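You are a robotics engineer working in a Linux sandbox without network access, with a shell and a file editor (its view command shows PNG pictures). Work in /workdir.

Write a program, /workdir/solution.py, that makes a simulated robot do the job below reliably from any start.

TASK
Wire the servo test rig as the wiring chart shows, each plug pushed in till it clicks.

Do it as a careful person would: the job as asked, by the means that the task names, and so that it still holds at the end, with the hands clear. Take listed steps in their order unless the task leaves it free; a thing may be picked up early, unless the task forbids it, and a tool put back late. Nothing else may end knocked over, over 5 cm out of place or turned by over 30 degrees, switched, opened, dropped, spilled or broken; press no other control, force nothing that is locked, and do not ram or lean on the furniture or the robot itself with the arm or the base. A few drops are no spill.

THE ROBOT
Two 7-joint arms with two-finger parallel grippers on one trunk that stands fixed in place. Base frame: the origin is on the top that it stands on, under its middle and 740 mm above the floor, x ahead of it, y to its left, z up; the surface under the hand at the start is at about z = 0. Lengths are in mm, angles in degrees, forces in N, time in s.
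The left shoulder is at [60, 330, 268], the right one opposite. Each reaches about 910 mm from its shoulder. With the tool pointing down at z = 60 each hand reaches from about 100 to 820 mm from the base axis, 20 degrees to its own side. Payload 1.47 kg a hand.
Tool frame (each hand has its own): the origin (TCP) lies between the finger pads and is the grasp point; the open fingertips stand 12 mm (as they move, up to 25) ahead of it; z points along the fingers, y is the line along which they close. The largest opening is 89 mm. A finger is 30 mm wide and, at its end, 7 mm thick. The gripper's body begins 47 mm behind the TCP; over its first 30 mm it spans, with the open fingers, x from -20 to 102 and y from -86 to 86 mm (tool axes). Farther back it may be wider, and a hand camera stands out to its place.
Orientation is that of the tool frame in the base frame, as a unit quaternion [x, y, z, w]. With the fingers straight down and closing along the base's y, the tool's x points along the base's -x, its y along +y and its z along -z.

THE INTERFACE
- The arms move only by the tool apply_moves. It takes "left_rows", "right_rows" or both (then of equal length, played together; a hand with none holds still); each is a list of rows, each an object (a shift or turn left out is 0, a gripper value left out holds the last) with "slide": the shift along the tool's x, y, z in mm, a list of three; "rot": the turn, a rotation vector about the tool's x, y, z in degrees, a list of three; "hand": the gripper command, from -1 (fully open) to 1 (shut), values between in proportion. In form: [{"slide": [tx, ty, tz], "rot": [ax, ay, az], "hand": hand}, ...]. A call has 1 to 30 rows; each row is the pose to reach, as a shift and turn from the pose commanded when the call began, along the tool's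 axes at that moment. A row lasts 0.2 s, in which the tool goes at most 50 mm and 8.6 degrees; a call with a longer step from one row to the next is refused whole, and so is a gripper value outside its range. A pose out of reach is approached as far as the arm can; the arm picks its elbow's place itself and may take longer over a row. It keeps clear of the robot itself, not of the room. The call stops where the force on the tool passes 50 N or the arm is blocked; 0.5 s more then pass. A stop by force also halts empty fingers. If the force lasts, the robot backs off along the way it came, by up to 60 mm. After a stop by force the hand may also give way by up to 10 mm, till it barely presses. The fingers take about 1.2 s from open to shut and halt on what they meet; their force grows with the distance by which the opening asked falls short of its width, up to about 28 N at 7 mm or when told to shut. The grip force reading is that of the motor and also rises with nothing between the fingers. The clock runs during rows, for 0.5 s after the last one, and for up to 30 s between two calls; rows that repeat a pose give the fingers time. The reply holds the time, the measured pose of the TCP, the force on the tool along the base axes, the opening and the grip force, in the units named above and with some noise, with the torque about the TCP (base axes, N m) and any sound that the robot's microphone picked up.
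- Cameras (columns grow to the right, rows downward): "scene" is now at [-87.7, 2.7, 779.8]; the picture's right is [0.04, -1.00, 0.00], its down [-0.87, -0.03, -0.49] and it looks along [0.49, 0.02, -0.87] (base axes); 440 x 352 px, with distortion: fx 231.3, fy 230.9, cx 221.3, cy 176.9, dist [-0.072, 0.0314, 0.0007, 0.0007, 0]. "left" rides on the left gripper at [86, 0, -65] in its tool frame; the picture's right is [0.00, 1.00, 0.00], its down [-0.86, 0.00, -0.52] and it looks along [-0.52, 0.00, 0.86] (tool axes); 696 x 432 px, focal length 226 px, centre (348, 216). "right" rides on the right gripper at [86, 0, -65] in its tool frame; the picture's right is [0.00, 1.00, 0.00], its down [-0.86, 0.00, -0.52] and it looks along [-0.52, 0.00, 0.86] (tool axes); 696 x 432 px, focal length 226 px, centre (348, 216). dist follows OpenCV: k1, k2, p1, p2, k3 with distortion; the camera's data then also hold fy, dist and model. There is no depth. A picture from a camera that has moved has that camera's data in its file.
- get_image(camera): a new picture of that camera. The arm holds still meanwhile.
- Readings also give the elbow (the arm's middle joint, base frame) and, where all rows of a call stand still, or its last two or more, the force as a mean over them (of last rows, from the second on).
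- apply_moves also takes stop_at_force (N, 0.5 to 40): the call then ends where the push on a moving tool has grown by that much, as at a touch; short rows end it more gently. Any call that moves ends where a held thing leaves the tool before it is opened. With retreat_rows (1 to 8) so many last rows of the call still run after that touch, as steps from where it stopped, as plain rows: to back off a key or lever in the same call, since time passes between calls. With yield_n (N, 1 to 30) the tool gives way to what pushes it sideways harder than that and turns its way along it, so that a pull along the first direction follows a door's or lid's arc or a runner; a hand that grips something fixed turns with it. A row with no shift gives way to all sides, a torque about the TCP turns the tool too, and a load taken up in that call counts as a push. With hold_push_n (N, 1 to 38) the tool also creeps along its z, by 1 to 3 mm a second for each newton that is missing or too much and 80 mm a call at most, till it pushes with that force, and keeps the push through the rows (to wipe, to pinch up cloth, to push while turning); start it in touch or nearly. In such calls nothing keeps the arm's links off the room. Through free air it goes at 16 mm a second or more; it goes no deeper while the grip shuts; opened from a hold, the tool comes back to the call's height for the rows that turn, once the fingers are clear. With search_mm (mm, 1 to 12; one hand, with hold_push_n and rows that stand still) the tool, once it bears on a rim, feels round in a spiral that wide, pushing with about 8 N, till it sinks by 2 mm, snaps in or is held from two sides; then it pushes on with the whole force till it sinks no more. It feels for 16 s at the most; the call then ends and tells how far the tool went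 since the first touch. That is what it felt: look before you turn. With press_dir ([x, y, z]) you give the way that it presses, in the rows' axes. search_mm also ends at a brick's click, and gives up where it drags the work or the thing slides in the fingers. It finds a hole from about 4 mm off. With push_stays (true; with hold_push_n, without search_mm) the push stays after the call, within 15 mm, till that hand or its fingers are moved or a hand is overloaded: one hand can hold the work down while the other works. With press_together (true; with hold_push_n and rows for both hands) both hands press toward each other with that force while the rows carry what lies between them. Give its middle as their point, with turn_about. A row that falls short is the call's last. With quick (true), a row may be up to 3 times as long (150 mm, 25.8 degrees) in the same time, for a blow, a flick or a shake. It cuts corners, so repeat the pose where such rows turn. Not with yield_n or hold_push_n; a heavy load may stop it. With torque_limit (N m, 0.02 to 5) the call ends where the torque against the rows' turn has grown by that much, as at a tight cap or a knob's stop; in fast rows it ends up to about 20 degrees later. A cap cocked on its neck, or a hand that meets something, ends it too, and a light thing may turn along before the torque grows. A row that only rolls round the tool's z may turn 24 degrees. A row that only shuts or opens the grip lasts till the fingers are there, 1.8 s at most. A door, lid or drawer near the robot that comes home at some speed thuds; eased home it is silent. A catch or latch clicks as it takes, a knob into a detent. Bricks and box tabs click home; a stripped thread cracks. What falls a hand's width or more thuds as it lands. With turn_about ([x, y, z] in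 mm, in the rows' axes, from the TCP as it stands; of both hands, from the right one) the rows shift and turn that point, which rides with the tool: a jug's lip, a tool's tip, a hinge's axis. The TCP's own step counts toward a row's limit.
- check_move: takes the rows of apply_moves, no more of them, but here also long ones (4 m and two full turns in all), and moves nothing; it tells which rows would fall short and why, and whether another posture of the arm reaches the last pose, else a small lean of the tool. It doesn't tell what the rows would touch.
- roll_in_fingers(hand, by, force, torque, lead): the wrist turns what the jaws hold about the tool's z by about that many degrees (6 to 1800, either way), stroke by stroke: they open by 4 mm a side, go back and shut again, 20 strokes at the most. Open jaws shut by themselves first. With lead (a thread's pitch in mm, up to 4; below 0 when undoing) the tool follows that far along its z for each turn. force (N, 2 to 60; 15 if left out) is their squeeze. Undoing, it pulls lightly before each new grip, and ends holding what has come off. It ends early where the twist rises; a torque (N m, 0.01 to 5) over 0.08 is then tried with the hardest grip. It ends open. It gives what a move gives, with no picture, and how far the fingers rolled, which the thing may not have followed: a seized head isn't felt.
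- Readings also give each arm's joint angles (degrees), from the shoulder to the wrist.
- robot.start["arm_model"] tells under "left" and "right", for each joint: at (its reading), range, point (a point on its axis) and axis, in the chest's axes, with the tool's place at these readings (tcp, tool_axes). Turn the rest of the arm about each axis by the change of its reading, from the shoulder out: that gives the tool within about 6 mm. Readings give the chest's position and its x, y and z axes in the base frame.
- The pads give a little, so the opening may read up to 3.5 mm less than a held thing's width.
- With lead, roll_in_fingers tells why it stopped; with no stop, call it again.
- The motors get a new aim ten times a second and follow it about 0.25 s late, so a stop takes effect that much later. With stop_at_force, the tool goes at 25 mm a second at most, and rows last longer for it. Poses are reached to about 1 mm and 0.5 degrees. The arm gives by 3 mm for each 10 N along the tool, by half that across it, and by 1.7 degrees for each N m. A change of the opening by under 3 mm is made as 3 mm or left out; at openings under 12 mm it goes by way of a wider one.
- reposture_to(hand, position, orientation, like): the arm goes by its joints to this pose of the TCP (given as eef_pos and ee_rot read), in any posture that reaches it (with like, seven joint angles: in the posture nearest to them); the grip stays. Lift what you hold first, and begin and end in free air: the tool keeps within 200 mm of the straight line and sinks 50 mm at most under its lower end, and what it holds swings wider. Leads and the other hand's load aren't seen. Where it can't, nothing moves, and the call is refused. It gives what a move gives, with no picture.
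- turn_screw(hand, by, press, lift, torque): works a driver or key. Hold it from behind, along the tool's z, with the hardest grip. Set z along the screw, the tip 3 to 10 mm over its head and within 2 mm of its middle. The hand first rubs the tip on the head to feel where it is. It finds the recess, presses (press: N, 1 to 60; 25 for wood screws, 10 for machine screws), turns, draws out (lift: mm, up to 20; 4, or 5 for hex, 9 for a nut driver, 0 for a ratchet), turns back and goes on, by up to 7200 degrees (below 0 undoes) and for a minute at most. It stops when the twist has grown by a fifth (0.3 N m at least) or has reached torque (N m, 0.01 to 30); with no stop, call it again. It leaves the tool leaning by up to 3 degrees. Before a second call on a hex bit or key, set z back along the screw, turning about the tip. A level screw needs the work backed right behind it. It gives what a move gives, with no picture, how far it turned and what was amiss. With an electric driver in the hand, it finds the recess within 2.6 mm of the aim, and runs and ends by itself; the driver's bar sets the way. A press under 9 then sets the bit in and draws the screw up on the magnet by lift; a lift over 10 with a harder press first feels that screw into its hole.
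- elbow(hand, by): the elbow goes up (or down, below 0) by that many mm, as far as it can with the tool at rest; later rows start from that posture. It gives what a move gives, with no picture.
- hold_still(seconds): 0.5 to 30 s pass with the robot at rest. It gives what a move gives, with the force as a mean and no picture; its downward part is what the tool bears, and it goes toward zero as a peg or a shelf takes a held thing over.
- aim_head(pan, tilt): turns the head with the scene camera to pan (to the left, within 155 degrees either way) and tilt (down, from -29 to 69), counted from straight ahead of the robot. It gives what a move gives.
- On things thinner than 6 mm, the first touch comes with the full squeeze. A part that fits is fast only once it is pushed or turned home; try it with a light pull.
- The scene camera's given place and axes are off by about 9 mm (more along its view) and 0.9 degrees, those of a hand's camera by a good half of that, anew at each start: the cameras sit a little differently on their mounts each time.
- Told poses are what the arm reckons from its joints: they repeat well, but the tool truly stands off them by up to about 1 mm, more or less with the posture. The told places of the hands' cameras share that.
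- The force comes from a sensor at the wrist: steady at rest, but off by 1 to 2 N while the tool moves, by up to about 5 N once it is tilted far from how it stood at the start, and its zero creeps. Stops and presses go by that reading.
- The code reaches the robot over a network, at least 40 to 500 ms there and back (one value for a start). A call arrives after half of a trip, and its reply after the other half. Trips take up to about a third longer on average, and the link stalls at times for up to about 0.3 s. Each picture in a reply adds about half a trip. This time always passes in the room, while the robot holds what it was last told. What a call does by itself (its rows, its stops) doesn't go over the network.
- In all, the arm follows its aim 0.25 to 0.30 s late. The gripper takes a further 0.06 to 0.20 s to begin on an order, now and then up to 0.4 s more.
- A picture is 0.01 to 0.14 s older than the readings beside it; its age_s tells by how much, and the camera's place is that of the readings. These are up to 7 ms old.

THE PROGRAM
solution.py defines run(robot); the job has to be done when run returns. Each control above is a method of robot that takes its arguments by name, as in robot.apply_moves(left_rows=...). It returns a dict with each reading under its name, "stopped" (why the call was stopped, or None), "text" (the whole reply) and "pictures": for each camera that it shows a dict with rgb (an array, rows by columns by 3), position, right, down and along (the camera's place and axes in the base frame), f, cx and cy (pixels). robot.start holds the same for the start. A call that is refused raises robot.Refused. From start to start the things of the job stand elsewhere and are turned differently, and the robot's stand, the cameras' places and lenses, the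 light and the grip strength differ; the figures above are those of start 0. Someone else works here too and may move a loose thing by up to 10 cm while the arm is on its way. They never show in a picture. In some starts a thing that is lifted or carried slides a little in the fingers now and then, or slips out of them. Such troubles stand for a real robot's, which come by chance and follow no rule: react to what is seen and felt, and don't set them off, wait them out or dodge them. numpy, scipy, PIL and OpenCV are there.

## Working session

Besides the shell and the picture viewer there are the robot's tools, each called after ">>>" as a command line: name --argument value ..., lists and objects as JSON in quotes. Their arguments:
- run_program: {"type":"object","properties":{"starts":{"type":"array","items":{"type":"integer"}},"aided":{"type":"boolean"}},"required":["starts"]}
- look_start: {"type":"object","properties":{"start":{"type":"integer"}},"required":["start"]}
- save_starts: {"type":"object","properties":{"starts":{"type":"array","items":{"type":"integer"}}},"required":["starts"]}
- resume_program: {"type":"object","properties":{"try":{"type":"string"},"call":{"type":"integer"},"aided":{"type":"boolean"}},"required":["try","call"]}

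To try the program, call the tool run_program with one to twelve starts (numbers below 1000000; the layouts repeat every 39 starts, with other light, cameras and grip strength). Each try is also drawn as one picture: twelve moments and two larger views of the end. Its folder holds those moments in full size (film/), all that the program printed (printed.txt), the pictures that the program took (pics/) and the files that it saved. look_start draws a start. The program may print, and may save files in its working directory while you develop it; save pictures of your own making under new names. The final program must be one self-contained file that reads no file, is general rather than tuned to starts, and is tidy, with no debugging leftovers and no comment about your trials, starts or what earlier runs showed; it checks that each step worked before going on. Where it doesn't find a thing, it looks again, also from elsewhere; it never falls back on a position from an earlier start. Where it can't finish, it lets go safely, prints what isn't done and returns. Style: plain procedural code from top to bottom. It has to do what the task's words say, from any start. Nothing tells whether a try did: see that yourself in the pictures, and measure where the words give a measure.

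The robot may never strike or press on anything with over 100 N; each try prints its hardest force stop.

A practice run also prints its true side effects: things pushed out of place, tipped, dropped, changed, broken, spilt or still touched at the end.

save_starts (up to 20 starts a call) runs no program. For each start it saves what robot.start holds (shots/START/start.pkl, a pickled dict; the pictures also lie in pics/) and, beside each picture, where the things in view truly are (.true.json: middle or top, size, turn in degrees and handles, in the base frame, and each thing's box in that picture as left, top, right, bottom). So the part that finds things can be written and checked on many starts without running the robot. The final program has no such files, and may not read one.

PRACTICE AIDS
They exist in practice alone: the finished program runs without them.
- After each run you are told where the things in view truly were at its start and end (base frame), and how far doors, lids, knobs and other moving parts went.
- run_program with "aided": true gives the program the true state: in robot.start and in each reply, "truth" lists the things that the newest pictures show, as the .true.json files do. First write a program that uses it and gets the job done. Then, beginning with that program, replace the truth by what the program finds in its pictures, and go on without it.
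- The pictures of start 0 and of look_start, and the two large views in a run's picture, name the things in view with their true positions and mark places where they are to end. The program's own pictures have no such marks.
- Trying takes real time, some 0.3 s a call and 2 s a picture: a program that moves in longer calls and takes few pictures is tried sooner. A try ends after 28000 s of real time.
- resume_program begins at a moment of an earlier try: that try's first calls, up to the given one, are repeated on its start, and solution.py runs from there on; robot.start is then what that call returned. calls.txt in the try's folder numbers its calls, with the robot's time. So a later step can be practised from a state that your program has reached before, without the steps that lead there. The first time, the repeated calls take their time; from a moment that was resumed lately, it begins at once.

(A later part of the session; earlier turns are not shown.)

```bash
cd /workdir && cat src/50_handle.py src/60_job.py
```

```text
# ---------------------------------------------------------------- handling the leads


def rig_clearance(place, yaw):
    """The gap between the rig and the gripper's body when the fingers are down on the table."""
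    corners = [place + ahead * toward(yaw) + side * half * toward(yaw + 90)
               for ahead, half in ((20, 62), (20, 30), (-20, 62), (-105, 45)) for side in (-1, 1)]
    back, left = from_rig(rigs["right"], corners)
    return np.maximum(back, abs(left) - RIG_HALF_LENGTH).min()


def finger_clearance(place, yaw, obstacles):
    """The gap between the obstacles and the fingers when they come down round a cable."""
    offsets = obstacles - place
    return np.maximum(abs(offsets @ toward(yaw)) - 17, abs(offsets @ toward(yaw + 90)) - 16).min()


def misses_at(place):
    return sum(np.linalg.norm(place - miss) < 12 for miss in missed)


def lower(hand, place, yaw, height):
    """Bring the open fingers down to this height or onto the table, unless they meet something on the way."""
    if glide(hand, [[*place, height + 50, yaw]]):
        glide(hand, [[*place, height, yaw]], step=20, stop_at_force=5)
    return np.linalg.norm(pose(hand)[0][:2] - place) < 4 and pose(hand)[0][2] < max(height, TOUCH_HEIGHT) + 1.8


def rest_shape(apex, heading):
    """Points and directions along a relaxed lead, 5 mm apart, from the nose of its left plug to that of the right."""
    directions = heading + 270 + np.clip(np.arange(-42, 43) * 7.2, -90, 90)
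    points = np.cumsum(5 * toward(directions).T, axis=0)
    return points - points[42] + apex, directions


def free_spot(home, obstacles):
    """Apex and heading for a lead near its home, clear of the obstacles and easy to reach."""
    rig, spots = rigs["right"], []
    for left, back, heading in product(home + np.arange(-90, 91, 15), range(180, 300, 15), range(-45, 46, 10)):
        apex = by_rig(rig, back, left)
        points = rest_shape(apex, heading)[0]
        landing = points[[0, -1]] + 25 * toward(heading)
        backs, lefts = from_rig(rig, np.vstack([landing, points]))
        margins = [cdist(np.vstack([landing, points]), obstacles).min(), backs.min() + 65,
                   np.maximum(backs, abs(lefts) - RIG_HALF_LENGTH).min(), lefts.min() - WORK_AREA[1], WORK_AREA[0] - lefts.max() - 15]
        margins += [rig_clearance(points[end], heading) + 25 for end in (0, -1)]
        margins += [np.linalg.norm(apex - SHOULDER[hand]) - 170 for hand in HANDS]
        spots.append((min(40, *margins) - abs(left - home) / 10 - abs(heading + 5) / 5 - abs(back - 200) / 50, apex, heading))
    say('spot', *max(spots, key=lambda spot: spot[0]))
    return max(spots, key=lambda spot: spot[0])[1:]


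def pinch_at(hand, lead, index, yaw):
    """Take a point of the cable between the fingertips. A close look from over it tells how high it is off the table."""
    fingers(hand, 14)
    table, eye = map_table([look(hand)]), eye_on(lead["table"], lead["cable"][index])
    share, options = cv2.GaussianBlur(table[lead["colour"]], (0, 0), 1.5) / 0.7, []
    for height, offset in product(range(3, 80, 3), np.arange(-8, 8.1, 0.5)):
        piece = eye[:2] + (lead["cable"][index - 2:index + 3] - eye[:2]) * (eye[2] - height) / (eye[2] - MAP_LEVEL)
        piece = np.c_[piece + offset * toward(yaw + 90), [height] * 5]
        match = read_map(table, share, on_map(table["cameras"][0], piece)).mean()
        options.append((match - abs(offset) / 40 - height / 150, match, piece[2]))
    _, match, point = max(options, key=lambda option: option[0])
    say('close', round(float(match), 2), np.round(point - [*lead["cable"][index], 0], 1))
    if match < 0.5:
        return False
    if lower(hand, point[:2], yaw, max(TOUCH_HEIGHT - 2.5, point[2] + 5)) and 0.6 < fingers(hand, 0) < 4.8:
        return True
    let_go(hand, 14)
    return False


def pinch(lead, goals, obstacles):
    """Pinch a lead's cable at the best of several points, to take that point to its goal.

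    goals gives for points of the cable their goal, the cable's direction there and a cost.
    Returns the hand, the point's index and the tool's yaw at the goal, or None.
    """
    cable, options = lead["cable"], []
    for index, (goal, direction, cost) in goals.items():
        place, along = cable[index], yaw_of(cable[index + 2] - cable[index - 2])
        others = np.vstack([obstacles, np.delete(lead["outline"], np.s_[max(0, index - 8):min(len(cable), index + 9)], axis=0)])
        cost += 200 * max(0, 0.5 - read_map(lead["table"], lead["table"][lead["colour"]], cable[index - 1:index + 2]).mean())
        cost += 25 * misses_at(place) - 3 * np.clip(finger_clearance(place, along, others), -10, 6)
        for hand in HANDS:
            for yaw in (along, wrap(along + 180)):
                last = yaw + wrap(direction - along)
                room, turns = arm_room(hand, [(place, yaw), (goal, last)])
                score = min(room, 15) + 3 * min(room, 0) + 4 * min(rig_clearance(place, yaw) - 5, 0) - cost
                options.append((score, hand, index, place, yaw + turns, last + turns))
    for score, hand, index, place, yaw, last in sorted(options, key=lambda option: -option[0])[:8]:
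        say('pinch', lead["colour"], round(score), hand, index - len(cable) // 2, np.round(place), round(yaw), np.round(goals[index][0]), round(last))
        if rig_clearance(place, yaw) > 0 and travel(hand, place, HOVER_HEIGHT, yaw) and can_follow(hand, [[*place, TOUCH_HEIGHT, yaw]]):
            if pinch_at(hand, lead, index, yaw):
                return hand, index, last
            break
    missed.append(place)
    return None


def holds_cable(hand):
    return state[hand + "_gripper_width"] > 0.6


def let_go(hand, opening):
    fingers(hand, opening)
    rise(hand, max(HOVER_HEIGHT, pose(hand)[0][2] + 70))


def move_lead(lead, home, obstacles):
    """Lift a loose lead by its cable, as near the middle as can be, and lay it out again near its home.

    It goes straight up and slowly, so that leads lying across it slide off. It is set down along an arc
    that keeps it taut, so that its plugs trail and fall flat.
    """
    apex, heading = free_spot(home, obstacles)
    middle = len(lead["cable"]) // 2
    goals = {middle + off: (apex - 4 * abs(off) * toward(heading) - 1.5 * off * toward(heading + 90), heading - 90 + 2.5 * off, abs(off))
             for off in range(-14, 15, 2)}
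    held = pinch(lead, goals, obstacles)
    if held is None:
        return
    hand, index, last = held
    place, yaw = pose(hand)[0][:2], tool_angles[hand][0]
    hang, lane = HANG + 5 * abs(index - middle), rigs[hand][0] - 140
    arc = [(1.03, 1.37), (1.02, 0.95), (0.63, 0.93), (0.41, 0.78), (0.17, 0.51), (0.04, 0.3), (0, (TOUCH_HEIGHT + 4) / hang)]
    down = [[*(goals[index][0] + hang * ahead * toward(heading)), hang * height, last] for ahead, height in arc]
    across = [[lane, place[1], down[0][2], yaw], [lane, *down[0][1:]], down[0]]
    lifted = glide(hand, [[*place, down[0][2], yaw]], step=8)
    if not (lifted and holds_cable(hand) and sweep(hand, across) and holds_cable(hand) and sweep(hand, down[1:])):
        put_down(hand, np.array([lane, pose(hand)[0][1]]))
    let_go(hand, 20)


def draw_end(lead, fixed, name):
    """Draw the loose end of a lead that sits in the socket fixed to a clear place in front of the socket name."""
    rig, cable = rigs["right"], lead["cable"]
    side = np.sign(SOCKETS[name][0] - SOCKETS[fixed][0])
    points, directions = rest_shape(by_rig(rig, 240, SOCKETS[name][0] - 30 * side), rig[2])
    points, directions = (points[9:], directions[9:]) if side > 0 else (points[:-9][::-1], directions[:-9][::-1] + 180)
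    anchor, goals = by_rig(rig, 40, SOCKETS[fixed][0]), {}
    for index in range(5, len(cable) - 22, 2):
        reach = points[index] - anchor
        reach *= min(1, 0.88 * (CABLE_LENGTH - 5 * index) / np.linalg.norm(reach))
        goals[index] = (anchor + reach, directions[index], index)
    held = pinch(lead, goals, anchor[None])
    if held is not None:
        hand, index, last = held
        rise(hand, CARRY_HEIGHT)
        sweep(hand, [[*goals[index][0], CARRY_HEIGHT - 15, last], [*goals[index][0], TOUCH_HEIGHT + 6, last]])
        let_go(hand, 20)


def grasp(hand, plug, yaw):
    """Take a plug from above by its sides, after a close look at it. True if the fingers have it and nothing else."""
    if not travel(hand, plug["place"] - GRASP_BACK * toward(yaw), HOVER_HEIGHT, yaw):
        return False
    fingers(hand, 28)
    close = [other for other in find_plugs(map_table([look(hand)]), plug["colour"])
             if np.linalg.norm(other["place"] - plug["place"]) < 12 and abs(wrap(other["heading"] - yaw)) < 25]
    if not close:
        return False
    yaw += wrap(close[0]["heading"] - yaw)
    if lower(hand, close[0]["place"] - GRASP_BACK * toward(yaw), yaw, GRASP_HEIGHT) and 12 < fingers(hand, 0) < 18.6:
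        return True
    let_go(hand, 28)
    return False


def holds_plug(hand):
    return state[hand + "_gripper_width"] > 12


def before_socket(hand, name, gap, yaw, pitch, above=0):
    """The tool's pose that has the tip of the held plug so far in front of a socket."""
    left, colour = SOCKETS[name]
    tip = np.array([-(GRASP_BACK + PLUG_LENGTH / 2 + NOSE[colour]), 0, GRASP_HEIGHT - PLUG_HEIGHT / 2])
    return [*(np.r_[by_rig(rigs[hand], gap, left), SOCKET_HEIGHT + above] - orient(yaw, pitch) @ tip), yaw, pitch]


def carry(hand, name, yaw):
    """Lift the held plug and take it over the other leads to the front of a socket.

    Where the last joint would be near its end, turning too far and back leans the elbow and frees that joint.
    """
    place, held_yaw = pose(hand)[0][:2], tool_angles[hand][0]
    front = np.array(before_socket(hand, name, 28, yaw, 0)[:2])
    inward = place + min(20, np.linalg.norm(front - place)) * toward(yaw_of(front - place))
    turned = twist(hand, front, yaw)
    extra = SIDE[hand] * np.clip(turned - np.clip(turned, 25, 335), -20, 20)
    way = [[*place, 45, held_yaw], [*inward, CARRY_HEIGHT, held_yaw], [min(inward[0], front[0]), inward[1], CARRY_HEIGHT, held_yaw],
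           [*front, CARRY_HEIGHT, yaw + extra], [*front, CARRY_HEIGHT, yaw]]
    return glide(hand, way, step=25) and holds_plug(hand)


def press(hand, yaw):
    """Push the held plug toward the rig, feeling for the hole. True if it clicks."""
    sounds = len(heard)
    note(robot.apply_moves(**{hand + "_rows": [{}] * 5}, hold_push_n=22, search_mm=4,
                           press_dir=(pose(hand)[1].T @ [*toward(yaw), 0]).tolist()))
    return any("snap" in sound for sound in heard[sounds:])


def push_in(hand, name, yaw):
    """Push the held plug in till it clicks. The push tips the hand forward, so it begins leaning back."""
    for pitch in (5, 1, 10):
        way = [before_socket(hand, name, gap, yaw, pitch, above) for gap, above in ((20, 6), (10, 0), (4, 0))]
        if not (glide(hand, way[:1], step=15) and holds_plug(hand)):  # DEV
            return False  # DEV
        look(hand)  # DEV
        if not (glide(hand, way, step=15) and holds_plug(hand)):
            return False
        if press(hand, yaw):
            return True
        glide(hand, [[*(pose(hand)[0] - [*(22 * toward(yaw)), 0]), *tool_angles[hand]]], step=8)
    return False


def put_down(hand, place):
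    """Set what the fingers still hold down on the table."""
    yaw = tool_angles[hand][0]
    if holds_cable(hand):
        rise(hand, max(CARRY_HEIGHT, pose(hand)[0][2]))
        glide(hand, [[*place, pose(hand)[0][2], yaw]])
        glide(hand, [[*place, GRASP_HEIGHT + 3, yaw]], step=20, stop_at_force=4)


def roll_over(hand, place):
    """Tip a plug that was taken lying on its side onto a broad face."""
    yaw = tool_angles[hand][0]
    rise(hand, CARRY_HEIGHT)
    tipped = np.r_[place, 27] - orient(yaw, 0, 60) @ [0, 0, GRASP_HEIGHT - PLUG_WIDTH / 2]
    if glide(hand, [[*place, CARRY_HEIGHT, yaw], [*tipped[:2], CARRY_HEIGHT, yaw, 0, 60]]):
        glide(hand, [[*tipped, yaw, 0, 60]], step=20, stop_at_force=4)
    let_go(hand, 30)
    glide(hand, [[*pose(hand)[0], yaw]])


# ---------------------------------------------------------------- the job


def in_the_way(leads, line):
    """Whether this line's lead lies where the loop of an earlier line goes, or between such a lead and its sockets."""
    back, left = from_rig(rigs["right"], leads[line]["outline"])
    return (any(((back < 180) & (left > SOCKETS[second][0] - 25)).any() for _, second in CHART[:line])
            or any(left_of(leads[line]) > left_of(other) for earlier, other in leads.items() if earlier < line))


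def lay_out(leads, line):
    others = [lead["outline"] for other, lead in leads.items() if other != line]
    loops = [by_rig(rigs["right"], back, SOCKETS[name][0]) for name in seated for back in range(40, 190, 10)]
    move_lead(leads[line], HOMES[line], np.vstack([*others, *loops, *SHOULDER.values()]))


def clear_ways(lines):
    """Lay aside every lead that would get in the way of an earlier one. Returns where the leads then lie."""
    leads, moves = find_loose_leads(lines), dict.fromkeys(lines, 0)
    while blocking := [line for line in leads if moves[line] < 4 and in_the_way(leads, line)]:
        lay_out(leads, blocking[-1])
        moves[blocking[-1]] += 1
        leads = find_loose_leads(lines)
    return leads


def hand_to_plug(plug, heading, name):
    """The hand that can best take a plug to a socket and the full turns to add to its yaw, or None if neither can."""
    front, place = by_rig(rigs["right"], 50, SOCKETS[name][0]), plug["place"] - GRASP_BACK * toward(heading)
    options = {hand: arm_room(hand, [(place, heading), (front, 0)]) for hand in HANDS}
    hand = max(HANDS, key=lambda hand: min(options[hand][0], 30) - np.linalg.norm(front - SHOULDER[hand]) / 100)
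    if options[hand][0] < 0 or rig_clearance(place, heading) < 3 or misses_at(plug["place"]):
        return None
    return hand, options[hand][1]


def plug_in(plug, heading, name):
    """Take a plug from the table and plug it in, turning it from heading to the socket's direction."""
    hand, turns = hand_to_plug(plug, heading, name)
    say('plug_in', name, np.round(plug["place"]), round(heading), 0, hand, 'clear', rig_clearance(plug["place"] - GRASP_BACK * toward(heading), heading))
    yaw, aside = rigs[hand][2] + turns, by_rig(rigs[hand], 100, SOCKETS[name][0])
    if not grasp(hand, plug, heading + turns):
        missed.append(plug["place"])
    elif state[hand + "_gripper_width"] < (PLUG_WIDTH + PLUG_HEIGHT) / 2 and plug["colour"] != "red":
        roll_over(hand, aside)
    elif carry(hand, name, yaw) and push_in(hand, name, yaw):
        seated.add(name)
        let_go(hand, 28)
    else:
        put_down(hand, aside)
        let_go(hand, 28)


def press_again(name, gap):
    """Take a plug where it sits in its socket and push it home."""
    hand = hand_for(SOCKETS[name][0])
    place = by_rig(rigs[hand], gap + PLUG_LENGTH / 2 + GRASP_BACK, SOCKETS[name][0])
    yaw = rigs[hand][2] + arm_room(hand, [(place, 0)])[1]
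    if travel(hand, place, TRAVEL_HEIGHT, yaw):
        fingers(hand, 28)
        if lower(hand, place, yaw, GRASP_HEIGHT + SOCKET_HEIGHT - PLUG_HEIGHT / 2) and fingers(hand, 0) > 12:
            if press(hand, yaw) or gap < 2:
                seated.add(name)
        let_go(hand, 28)


def check_line(line):
    """Look at a line's sockets, push home what is not quite in and forget what has come out."""
    for name, gap in plug_gaps(CHART[line]).items():
        if gap is None or gap > 4:
            seated.discard(name)
        if gap is not None and name not in seated:
            press_again(name, gap)


def first_end(line, tries):
    """Plug in that end of the loose lead which pulls the other after it. Returns where the other will then be."""
    names, leads = CHART[line], clear_ways(range(line, len(CHART)))
    lead, middle = leads[line], (SOCKETS[names[0]][0] + SOCKETS[names[1]][0]) / 2
    ends = [(plug, plug["heading"], name) for plug, name in zip(lead["plugs"], names)]
    end = ends[int(left_of(lead) > middle)] if ends else None
    twisted = abs(bend(lead["cable"]) - 180) > 80
    if end and tries % 4 < 3 and not (twisted and tries < 2) and hand_to_plug(*end):
        plug_in(*end)
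    else:
        lay_out(leads, line)
    return middle + np.clip(left_of(lead) - middle, -120, 120)


def second_end(line, tries, left):
    """Plug in the loose end of the half plugged lead, which is expected near left."""
    fixed, name = CHART[line] if CHART[line][0] in seated else CHART[line][::-1]
    lead = find_half_plugged(fixed, left)
    outward = 45 * np.sign(SOCKETS[name][0] - SOCKETS[fixed][0])
    end = (lead["plugs"][0], outward + wrap(lead["plugs"][0]["heading"] - outward), name) if lead["plugs"] else None
    if end and tries % 4 < 3 and hand_to_plug(*end):
        plug_in(*end)
    else:
        draw_end(lead, fixed, name)


def wire(line):
    """Plug both ends of a line's lead in."""
    names, tries = set(CHART[line]), [0, 0]
    left = np.mean([SOCKETS[name][0] for name in names])
    while (done := len(names & seated)) < 2:
        if tries[done] == 12:
            raise Unfinished("no plug goes into " + " or ".join(sorted(names - seated)))
        if done:
            second_end(line, tries[done], left)
        else:
            left = first_end(line, tries[done])
        tries[done] += 1
        if done or not names & seated:
            check_line(line)


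def run(given):
    global robot
    robot = given
    note(robot.start)
    try:
        for hand in HANDS:
            calibrate(hand)
        for _ in range(3):
            for line in range(len(CHART)):
                wire(line)
            for line in reversed(range(len(CHART))):
                check_line(line)
            if len(seated) == len(SOCKETS):
                break
    except (Unfinished, robot.Refused) as reason:
        print("Stopped:", reason)
        for hand in HANDS:
            fingers(hand, 28)
    for hand in HANDS:
        park(hand)
    missing = [name for name in SOCKETS if name not in seated]
    print("Not plugged: " + ", ".join(missing) if missing else "All ten plugs have clicked home.")
```

```bash
cd /workdir && cat dev.py ev.py lg.sh exr.py ed.py; cat tmp/v2.py tmp/v8.py; ls; ls tries | tail -30
```

```text
# ======== development wrapper
import pickle, time, traceback, builtins
_OUT=open('log.txt','w'); LOG=[]; TAG=['']
def say(*a): builtins.print(*a,file=_OUT,flush=True)
def print(*a):
    say('##',*a); builtins.print(*a)
_STD=['time','chest','head','left_','right_','left joints','right joints','stops so far']
class Spy:
    def __init__(s,r): s.r=r; s.start=r.start; s.Refused=r.Refused; s.n=0
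    def __getattr__(s,name):
        f=getattr(s.r,name)
        def g(**kw):
            import sys
            fr=sys._getframe(1); names=[]
            while fr and len(names)<4 and fr.f_code.co_name!='run': names+=[fr.f_code.co_name]*(fr.f_code.co_name[0]!='<'); fr=fr.f_back
            where='<'.join(names); s.n+=1
            try: r=f(**kw)
            except s.Refused as e:
                say(s.n,where,name,"REFUSED",str(e)[:200],str(kw)[:400]); raise
            if name=='get_image':
                c=kw['camera']; p=dict(r['pictures'][c]); p['rgb']=cv2.imencode('.png',p['rgb'])[1]
                LOG.append(dict(tag=where,cam=c,pic=p,state={k:v for k,v in state.items() if k not in('pictures','arm_model','truth')},truth=r.get('truth'),mount=mounts.get(c),rigs=dict(rigs),n=s.n))
                say(s.n,where,'PIC',len(LOG)-1,c)
            elif name=='check_move': say(s.n,where,'check',r['text'][:160])
            elif name!='hold_still' or 'heard' in r['text']:
                h=kw.get('hand') or ('left' if 'left_rows' in kw else 'right')
                extra=[l[:150].split('; the commanded')[0].replace('the %s tool went since the first touch: '%h,'').replace('stopped in row 5 (%s hand): it sank and bears again, or is held from two sides'%h,'sank') for l in r['text'].split('\n') if not any(l.startswith(x) for x in _STD)]
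                R=Rotation.from_quat(r[h+'_ee_rot']).as_matrix()
                say(s.n,where,h[0],*r[h+'_eef_pos'],'yaw %d'%yaw_of(-R[:,0])+(' pitch %.1f'%np.degrees(np.arcsin(-R[2,0])) if abs(R[2,0])>0.012 else ''),'F',*r[h+'_wrist_force'],'w',r[h+'_gripper_width'],r[h+'_grip_force'],'j',*np.round(r[h+'_joint angles']).astype(int)[[0,2,6]],'t',r['time'],('ELBOW %s'%r[h+'_elbow'] if r[h+'_elbow'][2]<400 else ''),extra or '')
            return r
        return g
_run=run
def run(r):
    try: _run(Spy(r))
    except Exception:
        say(traceback.format_exc()); builtins.print(traceback.format_exc()[-600:])
    finally: pickle.dump(LOG,open('log.pkl','wb'))
import sys,re,glob
# compact story of a run: decisions, pushes and anything unusual
for run in sys.argv[1:]:
  for d in sorted(glob.glob('/workdir/runs/'+run)):
    print('==',d.split('/')[-1]); out=[]; pic=None
    for l in open(d+'/log.txt'):
        l=l.strip().replace('np.float64','').replace('np.float32','').replace('array','')
        m=re.match(r'(\d+) (\S+) PIC (\d+)',l)
        if m:
            pic=m[3]
            if 'survey' in m[2] and (not out or not out[-1].startswith('S')): out.append('S'+pic)
            continue
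        if l.startswith('pinch'): out.append('\n  '+re.sub(r' +',' ',l[:90].replace('.',''))+' @'+pic); continue
        if l.startswith('survey'):
            c=[int(x) for x in re.findall(r'\d+',l)]; out.append('(%d,%d)'%(len(c),max(c+[0]))); continue
        if l.startswith('gaps'):
            g=[x.split(':')[1].strip(' }()') for x in l.split(',')]
            if any(x=='None' or abs(float(x))>2.5 for x in g): out.append('gaps'+','.join(g)+'@'+pic)
            continue
        if l.startswith('plug_in'):
            w=re.match(r'plug_in (.*?) (\[.*?\]) (\S+) .* (left|right) clear (\S+)',l); out.append('\n  %s %s h%s %s c%d @%s'%(w[1],w[2].replace('.',''),w[3],w[4][0],float(w[5]),pic)); continue
        if l.startswith('tail'):
            if int(l.split()[1])>33: out.append('tail'+l.split()[1])
            continue
        if l.startswith('spot'):
            if float(l.split()[1])<25: out.append('spot%d'%float(l.split()[1]))
            continue
        if l.startswith('close'):
            v=[float(x) for x in re.findall(r'-?\d+\.\d*',l)]
            if v[0]<0.8 or v[3]>6 or abs(v[1])+abs(v[2])>3: out.append(re.sub(' +',' ',l))
            continue
        if l.startswith('##'): out.append('\n  '+l[:100]); continue
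        if not l[:1].isdigit(): out.append('\n  '+l[:150]); continue
        n,where=l.split()[:2]
        if 'its limit' in l: out.append('LIMIT#'+n)
        if 'heard' in l and 'snap' not in l: out.append('HEARD#'+n+re.search(r'heard:[^\']*',l)[0])
        if where.startswith('press<'):
            g=re.search(r"\['(\[.*?\])",l); out.append('ok' if 'snap' in l else 'push#%s%s'%(n,(g[1] if g else '').replace(' ','')))
        elif where.startswith('fingers<') and re.search(r' w (\S+) (2\d|3\d)\.',l):
            w=float(re.search(r' w (\S+)',l)[1])
            if not (16<w<18 or 2.5<w<4.5): out.append('WIDTH#%s:%s'%(n,w))
        elif 'REFUSED' in l: out.append('REFUSED#%s(%s)'%(n,where[:30]))
        elif 'check' in l.split()[2]:
            if 'every row' not in l: out.append('SHORT#'+n)
        elif 'lower<pinch_at' in where and float(l.split()[5])<26.8: pass
        elif l.endswith(']') and "['" in l and not where.startswith('fingers<let_go'):
            out.append('\n   !#%s %s %s F%s %s'%(n,where[:32],' '.join(l.split()[2:8]),re.search(r' F (\S+ \S+ \S+)',l)[1],l[l.index("['"):][:150]))
        elif 'ELBOW' in l and float(l.split('ELBOW')[1].strip(' []').split(',')[2].split(']')[0])<250: out.append('ELBOW#'+n)
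    print(' '.join(out))
#!/bin/bash
# brief log
grep -v -E '^[0-9]+ (reposture<hop|glide<hop|glide<calibrate|look<calibrate|glide<rise|fingers<view)' /workdir/runs/$1/log.txt | sed -e 's/<table_maps//; s/<wire//; s/<clear_ways//; s/np.float64//g' | cut -c1-${2:-230}
_job=run
def rerun(r,name,seats=()):
    global calibrate
    resume(r,name,0); seated.update(n for l in seats if not isinstance(l,str) for n in CHART[l]); seated.update(n for n in seats if isinstance(n,str))
    calibrate=lambda h:None
    _job(r)
def resume(r,run,n):
    "restore the program's state as it was at call n of a run"
    global robot
    import pickle
    robot=r; note(r.start)
    L=pickle.load(open(f'/workdir/runs/{run}/log.pkl','rb'))
    rigs.update(L[-1]['rigs'])
    for l in L:
        if l['mount'] is not None: mounts[l['cam']]=l['mount']
    for h in HANDS:
        p=pose(h)[0]
        if abs(p[1])>500 and p[2]>280: parked.add(h)
        t=twist(h,p,tool_angles[h][0]); j=state[h+'_joint angles'][6]+180
        tool_angles[h][0]+=SIDE[h]*360*round((j-t)/360)
def tell(tag,c='',cam='scene'):
    T=robot.get_image(camera=cam)['truth']
    say(tag,[(q['name'][0],np.round(q['centre']).astype(int).tolist(),q['tilt'],round(q['yaw']+90),q['foot_top_z']) for q in T if 'plug' in q['name'] and (q['name'][0] in c or not c)])
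def rel(tag,h,c,n=1):
  for k in range(n):
    T=robot.get_image(camera='scene')['truth']; p=pose(h)[0]
    say(tag,np.round(p).astype(int),[(np.round(q['centre']-p*[1,1,0]).astype(int).tolist(),q['tilt'],round(q['yaw']+90)) for q in T if 'plug' in q['name'] and q['name'][0]==c and np.linalg.norm(q['centre'][:2]-p[:2])<200])
def tops(tag):
    T=robot.get_image(camera='scene')['truth']
    say(tag,[(q['name'][0],np.round(q['centre'][:2]).astype(int).tolist(),int(q['top_z'])) for q in T if 'lead' in q['name'] and q['centre'][1]>-200],[(q['name'][0],int(q['centre'][2])) for q in T if 'plug' in q['name'] and q['centre'][2]>9])
import re
def sub(f,a,b):
    s=open(f).read(); assert s.count(a)==1,(f,a,s.count(a)); open(f,'w').write(s.replace(a,b))
def subfn(f,name,b):
    s=open(f).read(); m=re.search(r'^def '+name+r'\(.*?(?=^\n\ndef |\Z)',s,re.S|re.M); assert m,name
    open(f,'w').write(s[:m.start()]+b.strip('\n')+'\n'+s[m.end():])
H,M,R,C,P,L,D,J=['/workdir/src/'+n+'.py' for n in ('10_head','20_move','30_rig','35_cal','40_map','45_leads','50_handle','60_job')]
exec(open('/workdir/off.py').read())
ims=[]
for a in sys.argv[1:]:
    r,a=a.split(':'); L=getlog(r)
    i,j=map(int,(a+'-'+a).split('-')[:2]) if a[0]!='S' else (int(a[1:]),int(a[1:])+(5 if int(r[:3])>30 else 4))
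    t=map_table([pic(l) for l in L[i:j+1]])
    leads=[];singles=[]
    for c in HOLE:
        x=find_leads(t,c); leads+=x; singles+=[p for p in find_plugs(t,c) if not any(np.allclose(p['place'],q['place']) for l in x for q in l['plugs'])]
    print(r,a,[(l['colour'],round(l['cost'])) for l in leads],[(p['colour'],p['place'],round(p['heading']),round(float(p['quality']),2)) for p in singles])
    im=draw(t,leads,singles)[60:-40]
    if im.shape[1]>1300: im=im[:,150:-40]
    im=np.ascontiguousarray(im); cv2.putText(im,r+':'+a,(5,20),0,0.6,(0,0,255),2); ims.append(im)
tools.save('tmp/v2.png',tools.grid(ims,1 if max(i.shape[1] for i in ims)>700 else 2))
exec(open('/workdir/off.py').read())
ims=[]
for a in sys.argv[1:]:
    r,ii=a.split(':'); L=getlog(r)
    for i in ii.split(','):
        im=np.ascontiguousarray(L[int(i)]['pic']['rgb'][::-1,::-1]); cv2.putText(im,r+':'+i+' '+L[int(i)]['tag'][5:22],(5,20),0,0.6,(0,255,255),2); ims.append(im)
tools.save('tmp/v8.png',tools.grid(ims,2))
__pycache__
base.py
base2.py
dev.py
ed.py
ev.py
ex1.py
ex2.py
ex3.py
ex4.py
ex5.py
ex6.py
ex7.py
ex8.py
ex9.py
exc.py
exr.py
lg.sh
mk.sh
mot.py
off.py
pics
regress.py
runs
sheet.py
shots
solution.py
src
start0
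tmp
tools.pyls: cannot access 'tries': No such file or directory
```

```bash
cd /workdir && ls runs | tail -12; cat off.py; for r in 034_*1063 034_*1082 034_*1089; do echo $r; ./lg.sh $(basename runs/$r) 330 | grep -B6 -A3 'its limit' | cut -c1-330; done; ls runs/034_*1063
```

```text
029_start9
030_start1023
030_start1046
031_start1023
032_start1023
033_start1023
034_start1053
034_start1063
034_start1072
034_start1076
034_start1082
034_start1089
import sys,time,glob,pickle; sys.path.insert(0,'/workdir')
import tools
for f in sorted(glob.glob('/workdir/src/*.py')): exec(compile(open(f).read(),f,'exec'))
np.set_printoptions(suppress=True,linewidth=200,precision=1)
say=lambda *a:None
class _R: start=tools.load(0)
robot=_R
def getlog(run):
    L=pickle.load(open(f'/workdir/runs/{run}/log.pkl','rb'))
    for l in L:
        if l['pic']['rgb'].ndim<3: l['pic']['rgb']=cv2.imdecode(l['pic']['rgb'],1)
    rigs.update(L[-1]['rigs'])
    return L
def pic(l):
    p=l['pic']; h=l['cam']
    if h=='scene': return p
    u,_,v=np.linalg.svd(np.stack([p['right'],p['down'],p['along']],1))
    return mounted(dict(p,tool=u@v@CAMERA_AXES.T,tcp=np.array(l['state'][h+'_eef_pos']),opening=l['state'][h+'_gripper_width']),l['mount'])
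def show(a): return np.ascontiguousarray(a[::-1,::-1])
def rgbmap(t): return np.clip(t['image']*150*np.where(t['seen'],1,0.5)[...,None],0,255).astype(np.uint8)
def shmap(t): return np.clip(np.stack([t['red']+t['yellow'],t['yellow']+0.5*t['black'],t['black']],2)*255,0,255).astype(np.uint8)
def draw(t,leads=(),singles=(),extra=()):
    im=rgbmap(t); c=t['corner']
    P=lambda p:tuple(np.round((np.asarray(p)[:2]-c)[::-1]).astype(int).tolist())
    for l in leads:
        cv2.polylines(im,[np.array([P(p) for p in l['cable']])],False,(0,255,255),1)
    for p,col in [(p,(0,255,0)) for l in leads for p in l['plugs']]+[(p,(255,0,255)) for p in singles]:
        if 'place' in p: cv2.line(im,P(p['place']),P(p['place']+25*toward(p['heading'])),col,1); cv2.circle(im,P(p['place']),2,col,-1)
    for p in extra: cv2.circle(im,P(p),5,(0,0,255),1)
    return show(im)
KN={'red':'p','yellow':'b','black':'c'}
def err(p,T):
    t=min([t for t in T if 'plug' in t['name'] and t['name'][0]==KN[p['colour']]],key=lambda t:np.linalg.norm(np.array(t['centre'][:2])-p['place']))
    h=t['yaw']+90; d=p['place']-t['centre'][:2]
    return np.array([d@toward(h),d@toward(h+90),wrap(p['heading']-h)])
034_*1063
115 follow<glide<hop<travel r 230.6 -229.7 110.2 yaw -103 F 0.0 0.1 0.5 w 88.7 0.0 j 31 -1 -46 t 153.7  
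116 can_follow<pinch<move_lead<lay_out check every row is in reach
117 fingers<pinch_at<pinch<move_lead r 230.6 -229.7 110.0 yaw -103 F 0.1 0.2 0.4 w 13.6 0.0 j 31 -1 -46 t 155.7  
119 look<pinch_at<pinch<move_lead PIC 32 right
close 1.06 [-0.5  0.1  3. ]
120 follow<glide<lower<pinch_at r 230.6 -228.7 72.7 yaw -103 F -0.1 0.2 0.2 w 13.6 0.0 j 31 0 -45 t 158.2  
121 follow<glide<lower<pinch_at r 231.2 -228.5 25.3 yaw -103 F -0.3 -0.3 1.2 w 13.6 0.2 j 55 -42 -20 t 161.0  ['stopped in row 4 (right hand): the force on the tool passed its limit at 50 N (the readings are from after the stop)']
122 fingers<pinch_at<pinch<move_lead r 231.2 -228.4 25.3 yaw -103 F -0.1 0.2 0.1 w 2.9 28.3 j 55 -42 -20 t 162.2  
123 follow<glide<move_lead<lay_out r 231.0 -227.8 182.4 yaw -103 F 0.0 0.1 -0.1 w 2.9 27.6 j 60 -25 -22 t 166.8  
124 follow<glide<move_lead<lay_out r 231.8 -228.5 307.9 yaw -103 F 0.1 0.1 -0.2 w 2.9 28.1 j 64 -18 -23 t 170.8  
--
500 follow<glide<lower<grasp r 301.3 -430.4 29.7 yaw -65 F -0.1 0.3 0.1 w 28.1 0.2 j -17 -7 -134 t 822.9  
501 fingers<grasp<plug_in<second_end r 301.3 -430.4 29.8 yaw -65 F -0.1 0.4 0.4 w 17.1 28.4 j -17 -7 -134 t 824.3  
502 follow<glide<carry<plug_in r 383.0 -334.3 84.6 yaw 0 F 0.1 0.2 -0.3 w 16.8 28.5 j 57 -61 -156 t 828.9  
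503 follow<glide<push_in<plug_in r 388.7 -335.1 61.8 yaw 0 pitch 5.0 F 0.0 0.2 -0.1 w 16.8 27.6 j 57 -65 -155 t 830.1  
505 look<push_in<plug_in<second_end PIC 98 right
506 follow<glide<push_in<plug_in r 404.9 -334.7 55.9 yaw 0 pitch 5.0 F -0.2 0.3 -0.3 w 16.8 27.8 j 64 -71 -159 t 832.6  
507 press<push_in<plug_in<second_end r 426.9 -335.1 59.6 yaw 0 pitch -4.0 F -6.2 -0.1 0.2 w 16.8 28.3 j 100 -102 -172 t 837.6  ['[14.7, -0.3, 3.8]', 'heard: snap', 'stopped in row 5 (right hand): the force on the tool passed its limit at 50 N (the readings are from after the stop)']
508 fingers<let_go<plug_in<second_end r 427.2 -333.3 59.9 yaw 0 pitch -3.8 F -6.0 3.8 1.4 w 27.3 0.2 j 100 -102 -172 t 839.2  
509 follow<glide<rise<let_go r 427.5 -335.0 129.8 yaw 0 pitch -4.2 F -0.2 0.4 -0.2 w 28.1 0.2 j 64 -64 -165 t 840.5  
510 follow<glide<rise<hop r 426.9 -334.9 190.0 yaw 0 pitch -4.4 F 0.1 0.1 -0.3 w 28.1 0.1 j 60 -56 -162 t 841.7  
034_*1082
96 follow<glide<hop<travel r 274.2 -240.2 110.1 yaw -12 F -0.2 0.0 0.1 w 88.8 0.0 j 28 -7 -140 t 151.1  
97 can_follow<pinch<move_lead<lay_out check every row is in reach
98 fingers<pinch_at<pinch<move_lead r 274.3 -240.1 110.1 yaw -12 F -0.2 0.1 0.1 w 14.0 0.0 j 29 -7 -140 t 153.5  
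100 look<pinch_at<pinch<move_lead PIC 26 right
close 1.15 [0. 0. 3.]
101 follow<glide<lower<pinch_at r 273.2 -240.0 72.7 yaw -11 F -0.3 0.3 0.3 w 14.0 0.0 j 29 -8 -141 t 156.9  
102 follow<glide<lower<pinch_at r 273.4 -239.6 25.9 yaw -11 F -0.2 0.3 0.3 w 14.0 0.1 j 29 -9 -140 t 159.9  ['stopped in row 4 (right hand): the force on the tool passed its limit at 50 N (the readings are from after the stop)']
103 fingers<pinch_at<pinch<move_lead r 273.5 -239.6 25.9 yaw -11 F -0.2 0.2 0.1 w 3.2 27.5 j 29 -9 -140 t 161.5  
104 follow<glide<move_lead<lay_out r 274.0 -238.9 181.3 yaw -11 F -0.5 0.3 -0.6 w 3.2 27.8 j 30 -7 -140 t 166.4  
105 follow<glide<move_lead<lay_out r 273.7 -240.4 322.0 yaw -11 F -0.3 0.1 -0.4 w 3.2 28.6 j 31 -5 -140 t 171.2  
034_*1089
96 follow<glide<hop<travel r 208.6 -40.7 110.6 yaw -145 F -0.2 -0.2 0.5 w 88.8 0.0 j 45 18 22 t 120.8  
97 can_follow<pinch<move_lead<lay_out check every row is in reach
98 fingers<pinch_at<pinch<move_lead r 208.5 -40.8 110.6 yaw -145 F -0.2 0.1 0.2 w 13.5 0.0 j 45 18 22 t 122.9  
100 look<pinch_at<pinch<move_lead PIC 26 right
close 0.93 [0. 0. 3.]
101 follow<glide<lower<pinch_at r 209.1 -40.2 72.3 yaw -145 F -0.1 0.1 0.4 w 13.5 0.0 j 44 20 23 t 125.4  
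102 follow<glide<lower<pinch_at r 208.4 -40.3 25.2 yaw -145 F -0.5 -0.1 1.0 w 13.9 0.0 j 42 21 28 t 128.1  ['stopped in row 4 (right hand): the force on the tool passed its limit at 50 N (the readings are from after the stop)']
103 fingers<pinch_at<pinch<move_lead r 208.3 -40.3 25.0 yaw -145 F -0.5 -0.1 0.1 w 3.6 28.0 j 42 21 28 t 129.5  
104 follow<glide<move_lead<lay_out r 209.1 -40.2 185.1 yaw -145 F 0.0 -0.1 -0.1 w 3.6 28.0 j 45 17 21 t 134.1  
105 follow<glide<move_lead<lay_out r 208.0 -40.2 281.1 yaw -145 F 0.1 0.0 -0.4 w 3.3 28.4 j 44 15 20 t 137.3  
calls.txt
film
film.png
log.pkl
log.txt
pics
printed.txt
solution.py
```

```bash
cd /workdir && python3 ev.py '034_start1053' | cut -c1-260 | head -70; python3 tmp/v2.py 034_start1053:S20
```

```text
== 034_start1053
S20 (5,19) 
  pinch yellow 33 right 0 [229 -68] -100 [ 248 -565] -95 @25 S27 (5,20) 
  pinch yellow -44 right -10 [223 274] -186 [ 207 -433] -110 @32 REFUSED#139(reposture<hop<travel<pinch) 
  pinch yellow -50 right -12 [233 271] -204 [ 199 -431] -115 @32 
   !#142 follow<glide<hop<travel r 232.7 272.2 188.8 yaw 156 F0.3 -0.2 0.3 ['right hand out of reach, approached as far as the arm can: row 2 (row 2: the arm would meet the other arm; short by 26.0 mm and 0.0 degrees)'] 
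  pinch yellow -73 right 10 [178 205] -230 [ 210 -463] -240 @32 REFUSED#143(reposture<hop<travel<pinch) 
  pinch yellow -79 right 12 [186 199] -215 [ 202 -467] -235 @32 REFUSED#144(reposture<hop<travel<pinch) 
  pinch yellow -82 right -14 [241 266] -209 [ 190 -429] -120 @32 
   !#157 follow<sweep<move_lead<lay_out r 241.3 264.2 375.0 yaw 151 F0.6 -0.2 -0.1 ['right hand out of reach, approached as far as the arm can: row 3 (row 3: the arm is stretched; short by 4.0 mm and 0.0 degrees)'] 
   !#159 follow<glide<put_down<move_lead r 251.2 262.6 373.8 yaw 151 F0.5 -0.1 -0.2 ['right hand out of reach, approached as far as the arm can: row 1 (row 1: the arm is stretched; short by 21.0 mm and 0.0 degrees)'] S34 (5,20) 
  pinch yellow -26 right 8 [235 355] -138 [ 217 -459] -65 @39 
   !#196 follow<glide<hop<travel r 235.0 352.4 189.8 yaw -138 F0.1 -0.3 0.0 ['right hand out of reach, approached as far as the arm can: row 1 (row 1: the arm is stretched; short by 3.0 mm and 0.0 degrees)'] 
  pinch yellow -32 right 10 [229 347] -116 [ 210 -463] -60 @39 
   !#207 follow<glide<move_lead<lay_out r 230.9 345.3 214.5 yaw -116 F0.4 -0.4 -0.2 ['right hand out of reach, approached as far as the arm can: row 5 (row 5: the arm is stretched; short by 8.0 mm and 0.0 degrees)'] 
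   !#209 follow<glide<put_down<move_lead r 234.6 344.3 212.9 yaw -116 F0.4 -0.5 0.0 ['right hand out of reach, approached as far as the arm can: row 1 (row 1: the arm is stretched; short by 18.0 mm and 0.0 degrees)'] 
   !#213 follow<glide<rise<hop r 303.9 344.0 127.0 yaw -116 F0.3 -0.1 0.0 ['right hand out of reach, approached as far as the arm can: row 1 (row 1: the arm is stretched; short by 9.0 mm and 0.0 degrees)'] S41 (4,19) S47 (4,19) 
  pinch yellow -73 right 14 [277 373] -126 [ 190 -446] -60 @52 REFUSED#268(reposture<hop<travel<pinch) 
  pinch yellow -73 right 14 [277 373] -306 [ 190 -446] -240 @52 REFUSED#270(reposture<hop<travel<pinch) 
  pinch yellow -79 right -10 [366 340] -252 [ 210 -411] -120 @52 REFUSED#271(reposture<hop<travel<pinch) 
  pinch yellow -80 right 12 [284 380] -141 [ 199 -443] -65 @52 REFUSED#272(reposture<hop<travel<pinch) 
  pinch yellow -80 right 12 [284 380] -321 [ 199 -443] -245 @52 REFUSED#273(reposture<hop<travel<pinch) 
  pinch yellow -87 right -12 [369 330] -257 [ 202 -408] -125 @52 REFUSED#274(reposture<hop<travel<pinch) 
  pinch yellow -88 right 10 [293 385] -154 [ 207 -441] -70 @52 REFUSED#275(reposture<hop<travel<pinch) 
  pinch yellow -88 right 10 [293 385] -334 [ 207 -441] -250 @52 REFUSED#276(reposture<hop<travel<pinch) S53 (4,19) S59 (4,20) 
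  pinch yellow -60 right -12 [368 331] -256 [ 199 -431] -115 @64 REFUSED#329(reposture<hop<travel<pinch) 
  pinch yellow -68 right -10 [366 341] -255 [ 207 -433] -110 @64 REFUSED#331(reposture<hop<travel<pinch) 
  pinch yellow -73 right 14 [277 373] -123 [ 194 -471] -50 @64 REFUSED#332(reposture<hop<travel<pinch) 
  pinch yellow -73 right 14 [277 373] -303 [ 194 -471] -230 @64 REFUSED#333(reposture<hop<travel<pinch) 
  pinch yellow -82 right -14 [371 321] -260 [ 190 -429] -120 @64 REFUSED#334(reposture<hop<travel<pinch) 
  pinch yellow -99 right -8 [363 350] -248 [ 215 -436] -105 @64 
  pinch yellow -99 right 6 [312 391] -177 [ 225 -456] -70 @64 REFUSED#335(reposture<hop<travel<pinch) 
  pinch yellow -99 right 2 [331 387] -205 [ 240 -448] -80 @64 REFUSED#336(reposture<hop<travel<pinch) S65 (4,19) S71 (4,17) spot-2 
  pinch red -41 right 0 [203 188] -223 [233 290] -275 @76 
   !#399 follow<sweep<move_lead<lay_out r 360.4 270.3 279.3 yaw 85 F0.1 0.0 0.0 ['right hand out of reach, approached as far as the arm can: row 22 (row 22: the arm is stretched; short by 13.0 mm and 0.0 degrees)'] gapsNone,None@78 S79 (3,28) S85 (4,24) 
  pinch yellow -34 right -8 [296 343] -229 [ 217 -415] -115 @90 REFUSED#466(reposture<hop<travel<pinch) 
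  pinch yellow -35 right 8 [226 364] -152 [ 215 -439] -75 @90 REFUSED#468(reposture<hop<travel<pinch) 
  pinch yellow -38 right -6 [289 350] -224 [ 225 -419] -110 @90 REFUSED#469(reposture<hop<travel<pinch) 
  pinch yellow -41 right 6 [235 368] -161 [ 223 -437] -80 @90 REFUSED#470(reposture<hop<travel<pinch) 
  pinch yellow -41 right -4 [281 356] -219 [ 233 -422] -105 @90 REFUSED#471(reposture<hop<travel<pinch) 
  pinch yellow -43 right -2 [273 362] -212 [ 240 -426] -100 @90 REFUSED#472(reposture<hop<travel<pinch) 
  pinch yellow -44 right 0 [265 367] -201 [ 248 -430] -95 @90 REFUSED#473(reposture<hop<travel<pinch) 
  pinch yellow -45 right 4 [245 370] -175 [ 232 -434] -85 @90 REFUSED#474(reposture<hop<travel<pinch) S91 (5,19) 
  pinch yellow -36 right -8 [293 346] -227 [ 217 -415] -115 @96 REFUSED#505(reposture<hop<travel<pinch) 
  pinch yellow -38 right 6 [232 367] -157 [ 223 -437] -80 @96 REFUSED#507(reposture<hop<travel<pinch) 
  pinch yellow -40 right -6 [286 353] -222 [ 225 -419] -110 @96 REFUSED#508(reposture<hop<travel<pinch) 
  pinch yellow -43 right -4 [279 359] -217 [ 233 -422] -105 @96 REFUSED#509(reposture<hop<travel<pinch) 
  pinch yellow -44 right 0 [261 368] -197 [ 248 -430] -95 @96 REFUSED#510(reposture<hop<travel<pinch) 
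  pinch yellow -45 right 8 [223 362] -147 [ 215 -439] -75 @96 REFUSED#511(reposture<hop<travel<pinch) 
  pinch yellow -45 right -2 [270 365] -208 [ 240 -426] -100 @96 REFUSED#512(reposture<hop<travel<pinch) 
  pinch yellow -51 right -10 [300 338] -231 [ 210 -411] -120 @96 REFUSED#513(reposture<hop<travel<pinch) S97 (5,19) 
  pinch yellow -39 right -6 [287 352] -222 [ 225 -419] -110 @102 REFUSED#544(reposture<hop<travel<pinch) 
  pinch yellow -40 right 6 [233 368] -161 [ 223 -437] -80 @102 REFUSED#546(reposture<hop<travel<pinch) 
  pinch yellow -41 right 8 [224 363] -148 [ 215 -439] -75 @102 REFUSED#547(reposture<hop<travel<pinch) 
  pinch yellow -43 right -4 [280 358] -217 [ 233 -422] -105 @102 REFUSED#548(reposture<hop<travel<pinch) 
  pinch yellow -44 right 0 [262 368] -197 [ 248 -430] -95 @102 REFUSED#549(reposture<hop<travel<pinch) 
  pinch yellow -44 right -2 [271 364] -208 [ 240 -426] -100 @102 REFUSED#550(reposture<hop<travel<pinch) 
  pinch yellow -61 right -8 [295 345] -227 [ 217 -415] -115 @102 REFUSED#551(reposture<hop<travel<pinch) 
  pinch yellow -69 right 4 [243 370] -175 [ 232 -434] -85 @102 REFUSED#552(reposture<hop<travel<pinch) S103 (5,19) 
  pinch yellow -40 right -6 [287 352] -224 [ 225 -419] -110 @108 REFUSED#583(reposture<hop<travel<pinch) 
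  pinch yellow -41 right 8 [224 363] -147 [ 215 -439] -75 @108 REFUSED#585(reposture<hop<travel<pinch) 
  pinch yellow -43 right -4 [280 358] -217 [ 233 -422] -105 @108 REFUSED#586(reposture<hop<travel<pinch) 
  pinch yellow -44 right 0 [262 368] -198 [ 248 -430] -95 @108 REFUSED#587(reposture<hop<travel<pinch) 
  pinch yellow -45 right -2 [271 364] -208 [ 240 -426] -100 @108 REFUSED#588(reposture<hop<travel<pinch) 
  pinch yellow -61 right -8 [294 345] -226 [ 217 -415] -115 @108 REFUSED#589(reposture<hop<travel<pinch) 
  pinch yellow -64 right 6 [233 367] -160 [ 223 -437] -80 @108 REFUSED#590(reposture<hop<travel<pinch) 
  pinch yellow -76 right -10 [301 337] -228 [ 210 -411] -120 @108 REFUSED#591(reposture<hop<travel<pinch) S109 (5,21) 
  battery OUT [363  89] h-12 l c51 @114 LIMIT#631 push#631[11.4,0.1,-3.1] push#637 LIMIT#643 push#643[5.6,0.1,-9.6] 
   !#647 follow<glide<put_down<plug_in l 343.2 328.2 35.0 yaw 0 F-0.8 -0.4 3.5 ['stopped in row 4 (left hand): the force on the tool changed by as much as was asked'] gapsNone,None@119 S120 (5,21) 
  pinch yellow -35 right 8 [226 362] -147 [ 217 -459] -65 @125 REFUSED#683(reposture<hop<travel<pinch) 
034_start1053 S20 [('red', 4), ('red', 4), ('black', 2), ('yellow', 17), ('yellow', 19)] []
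```

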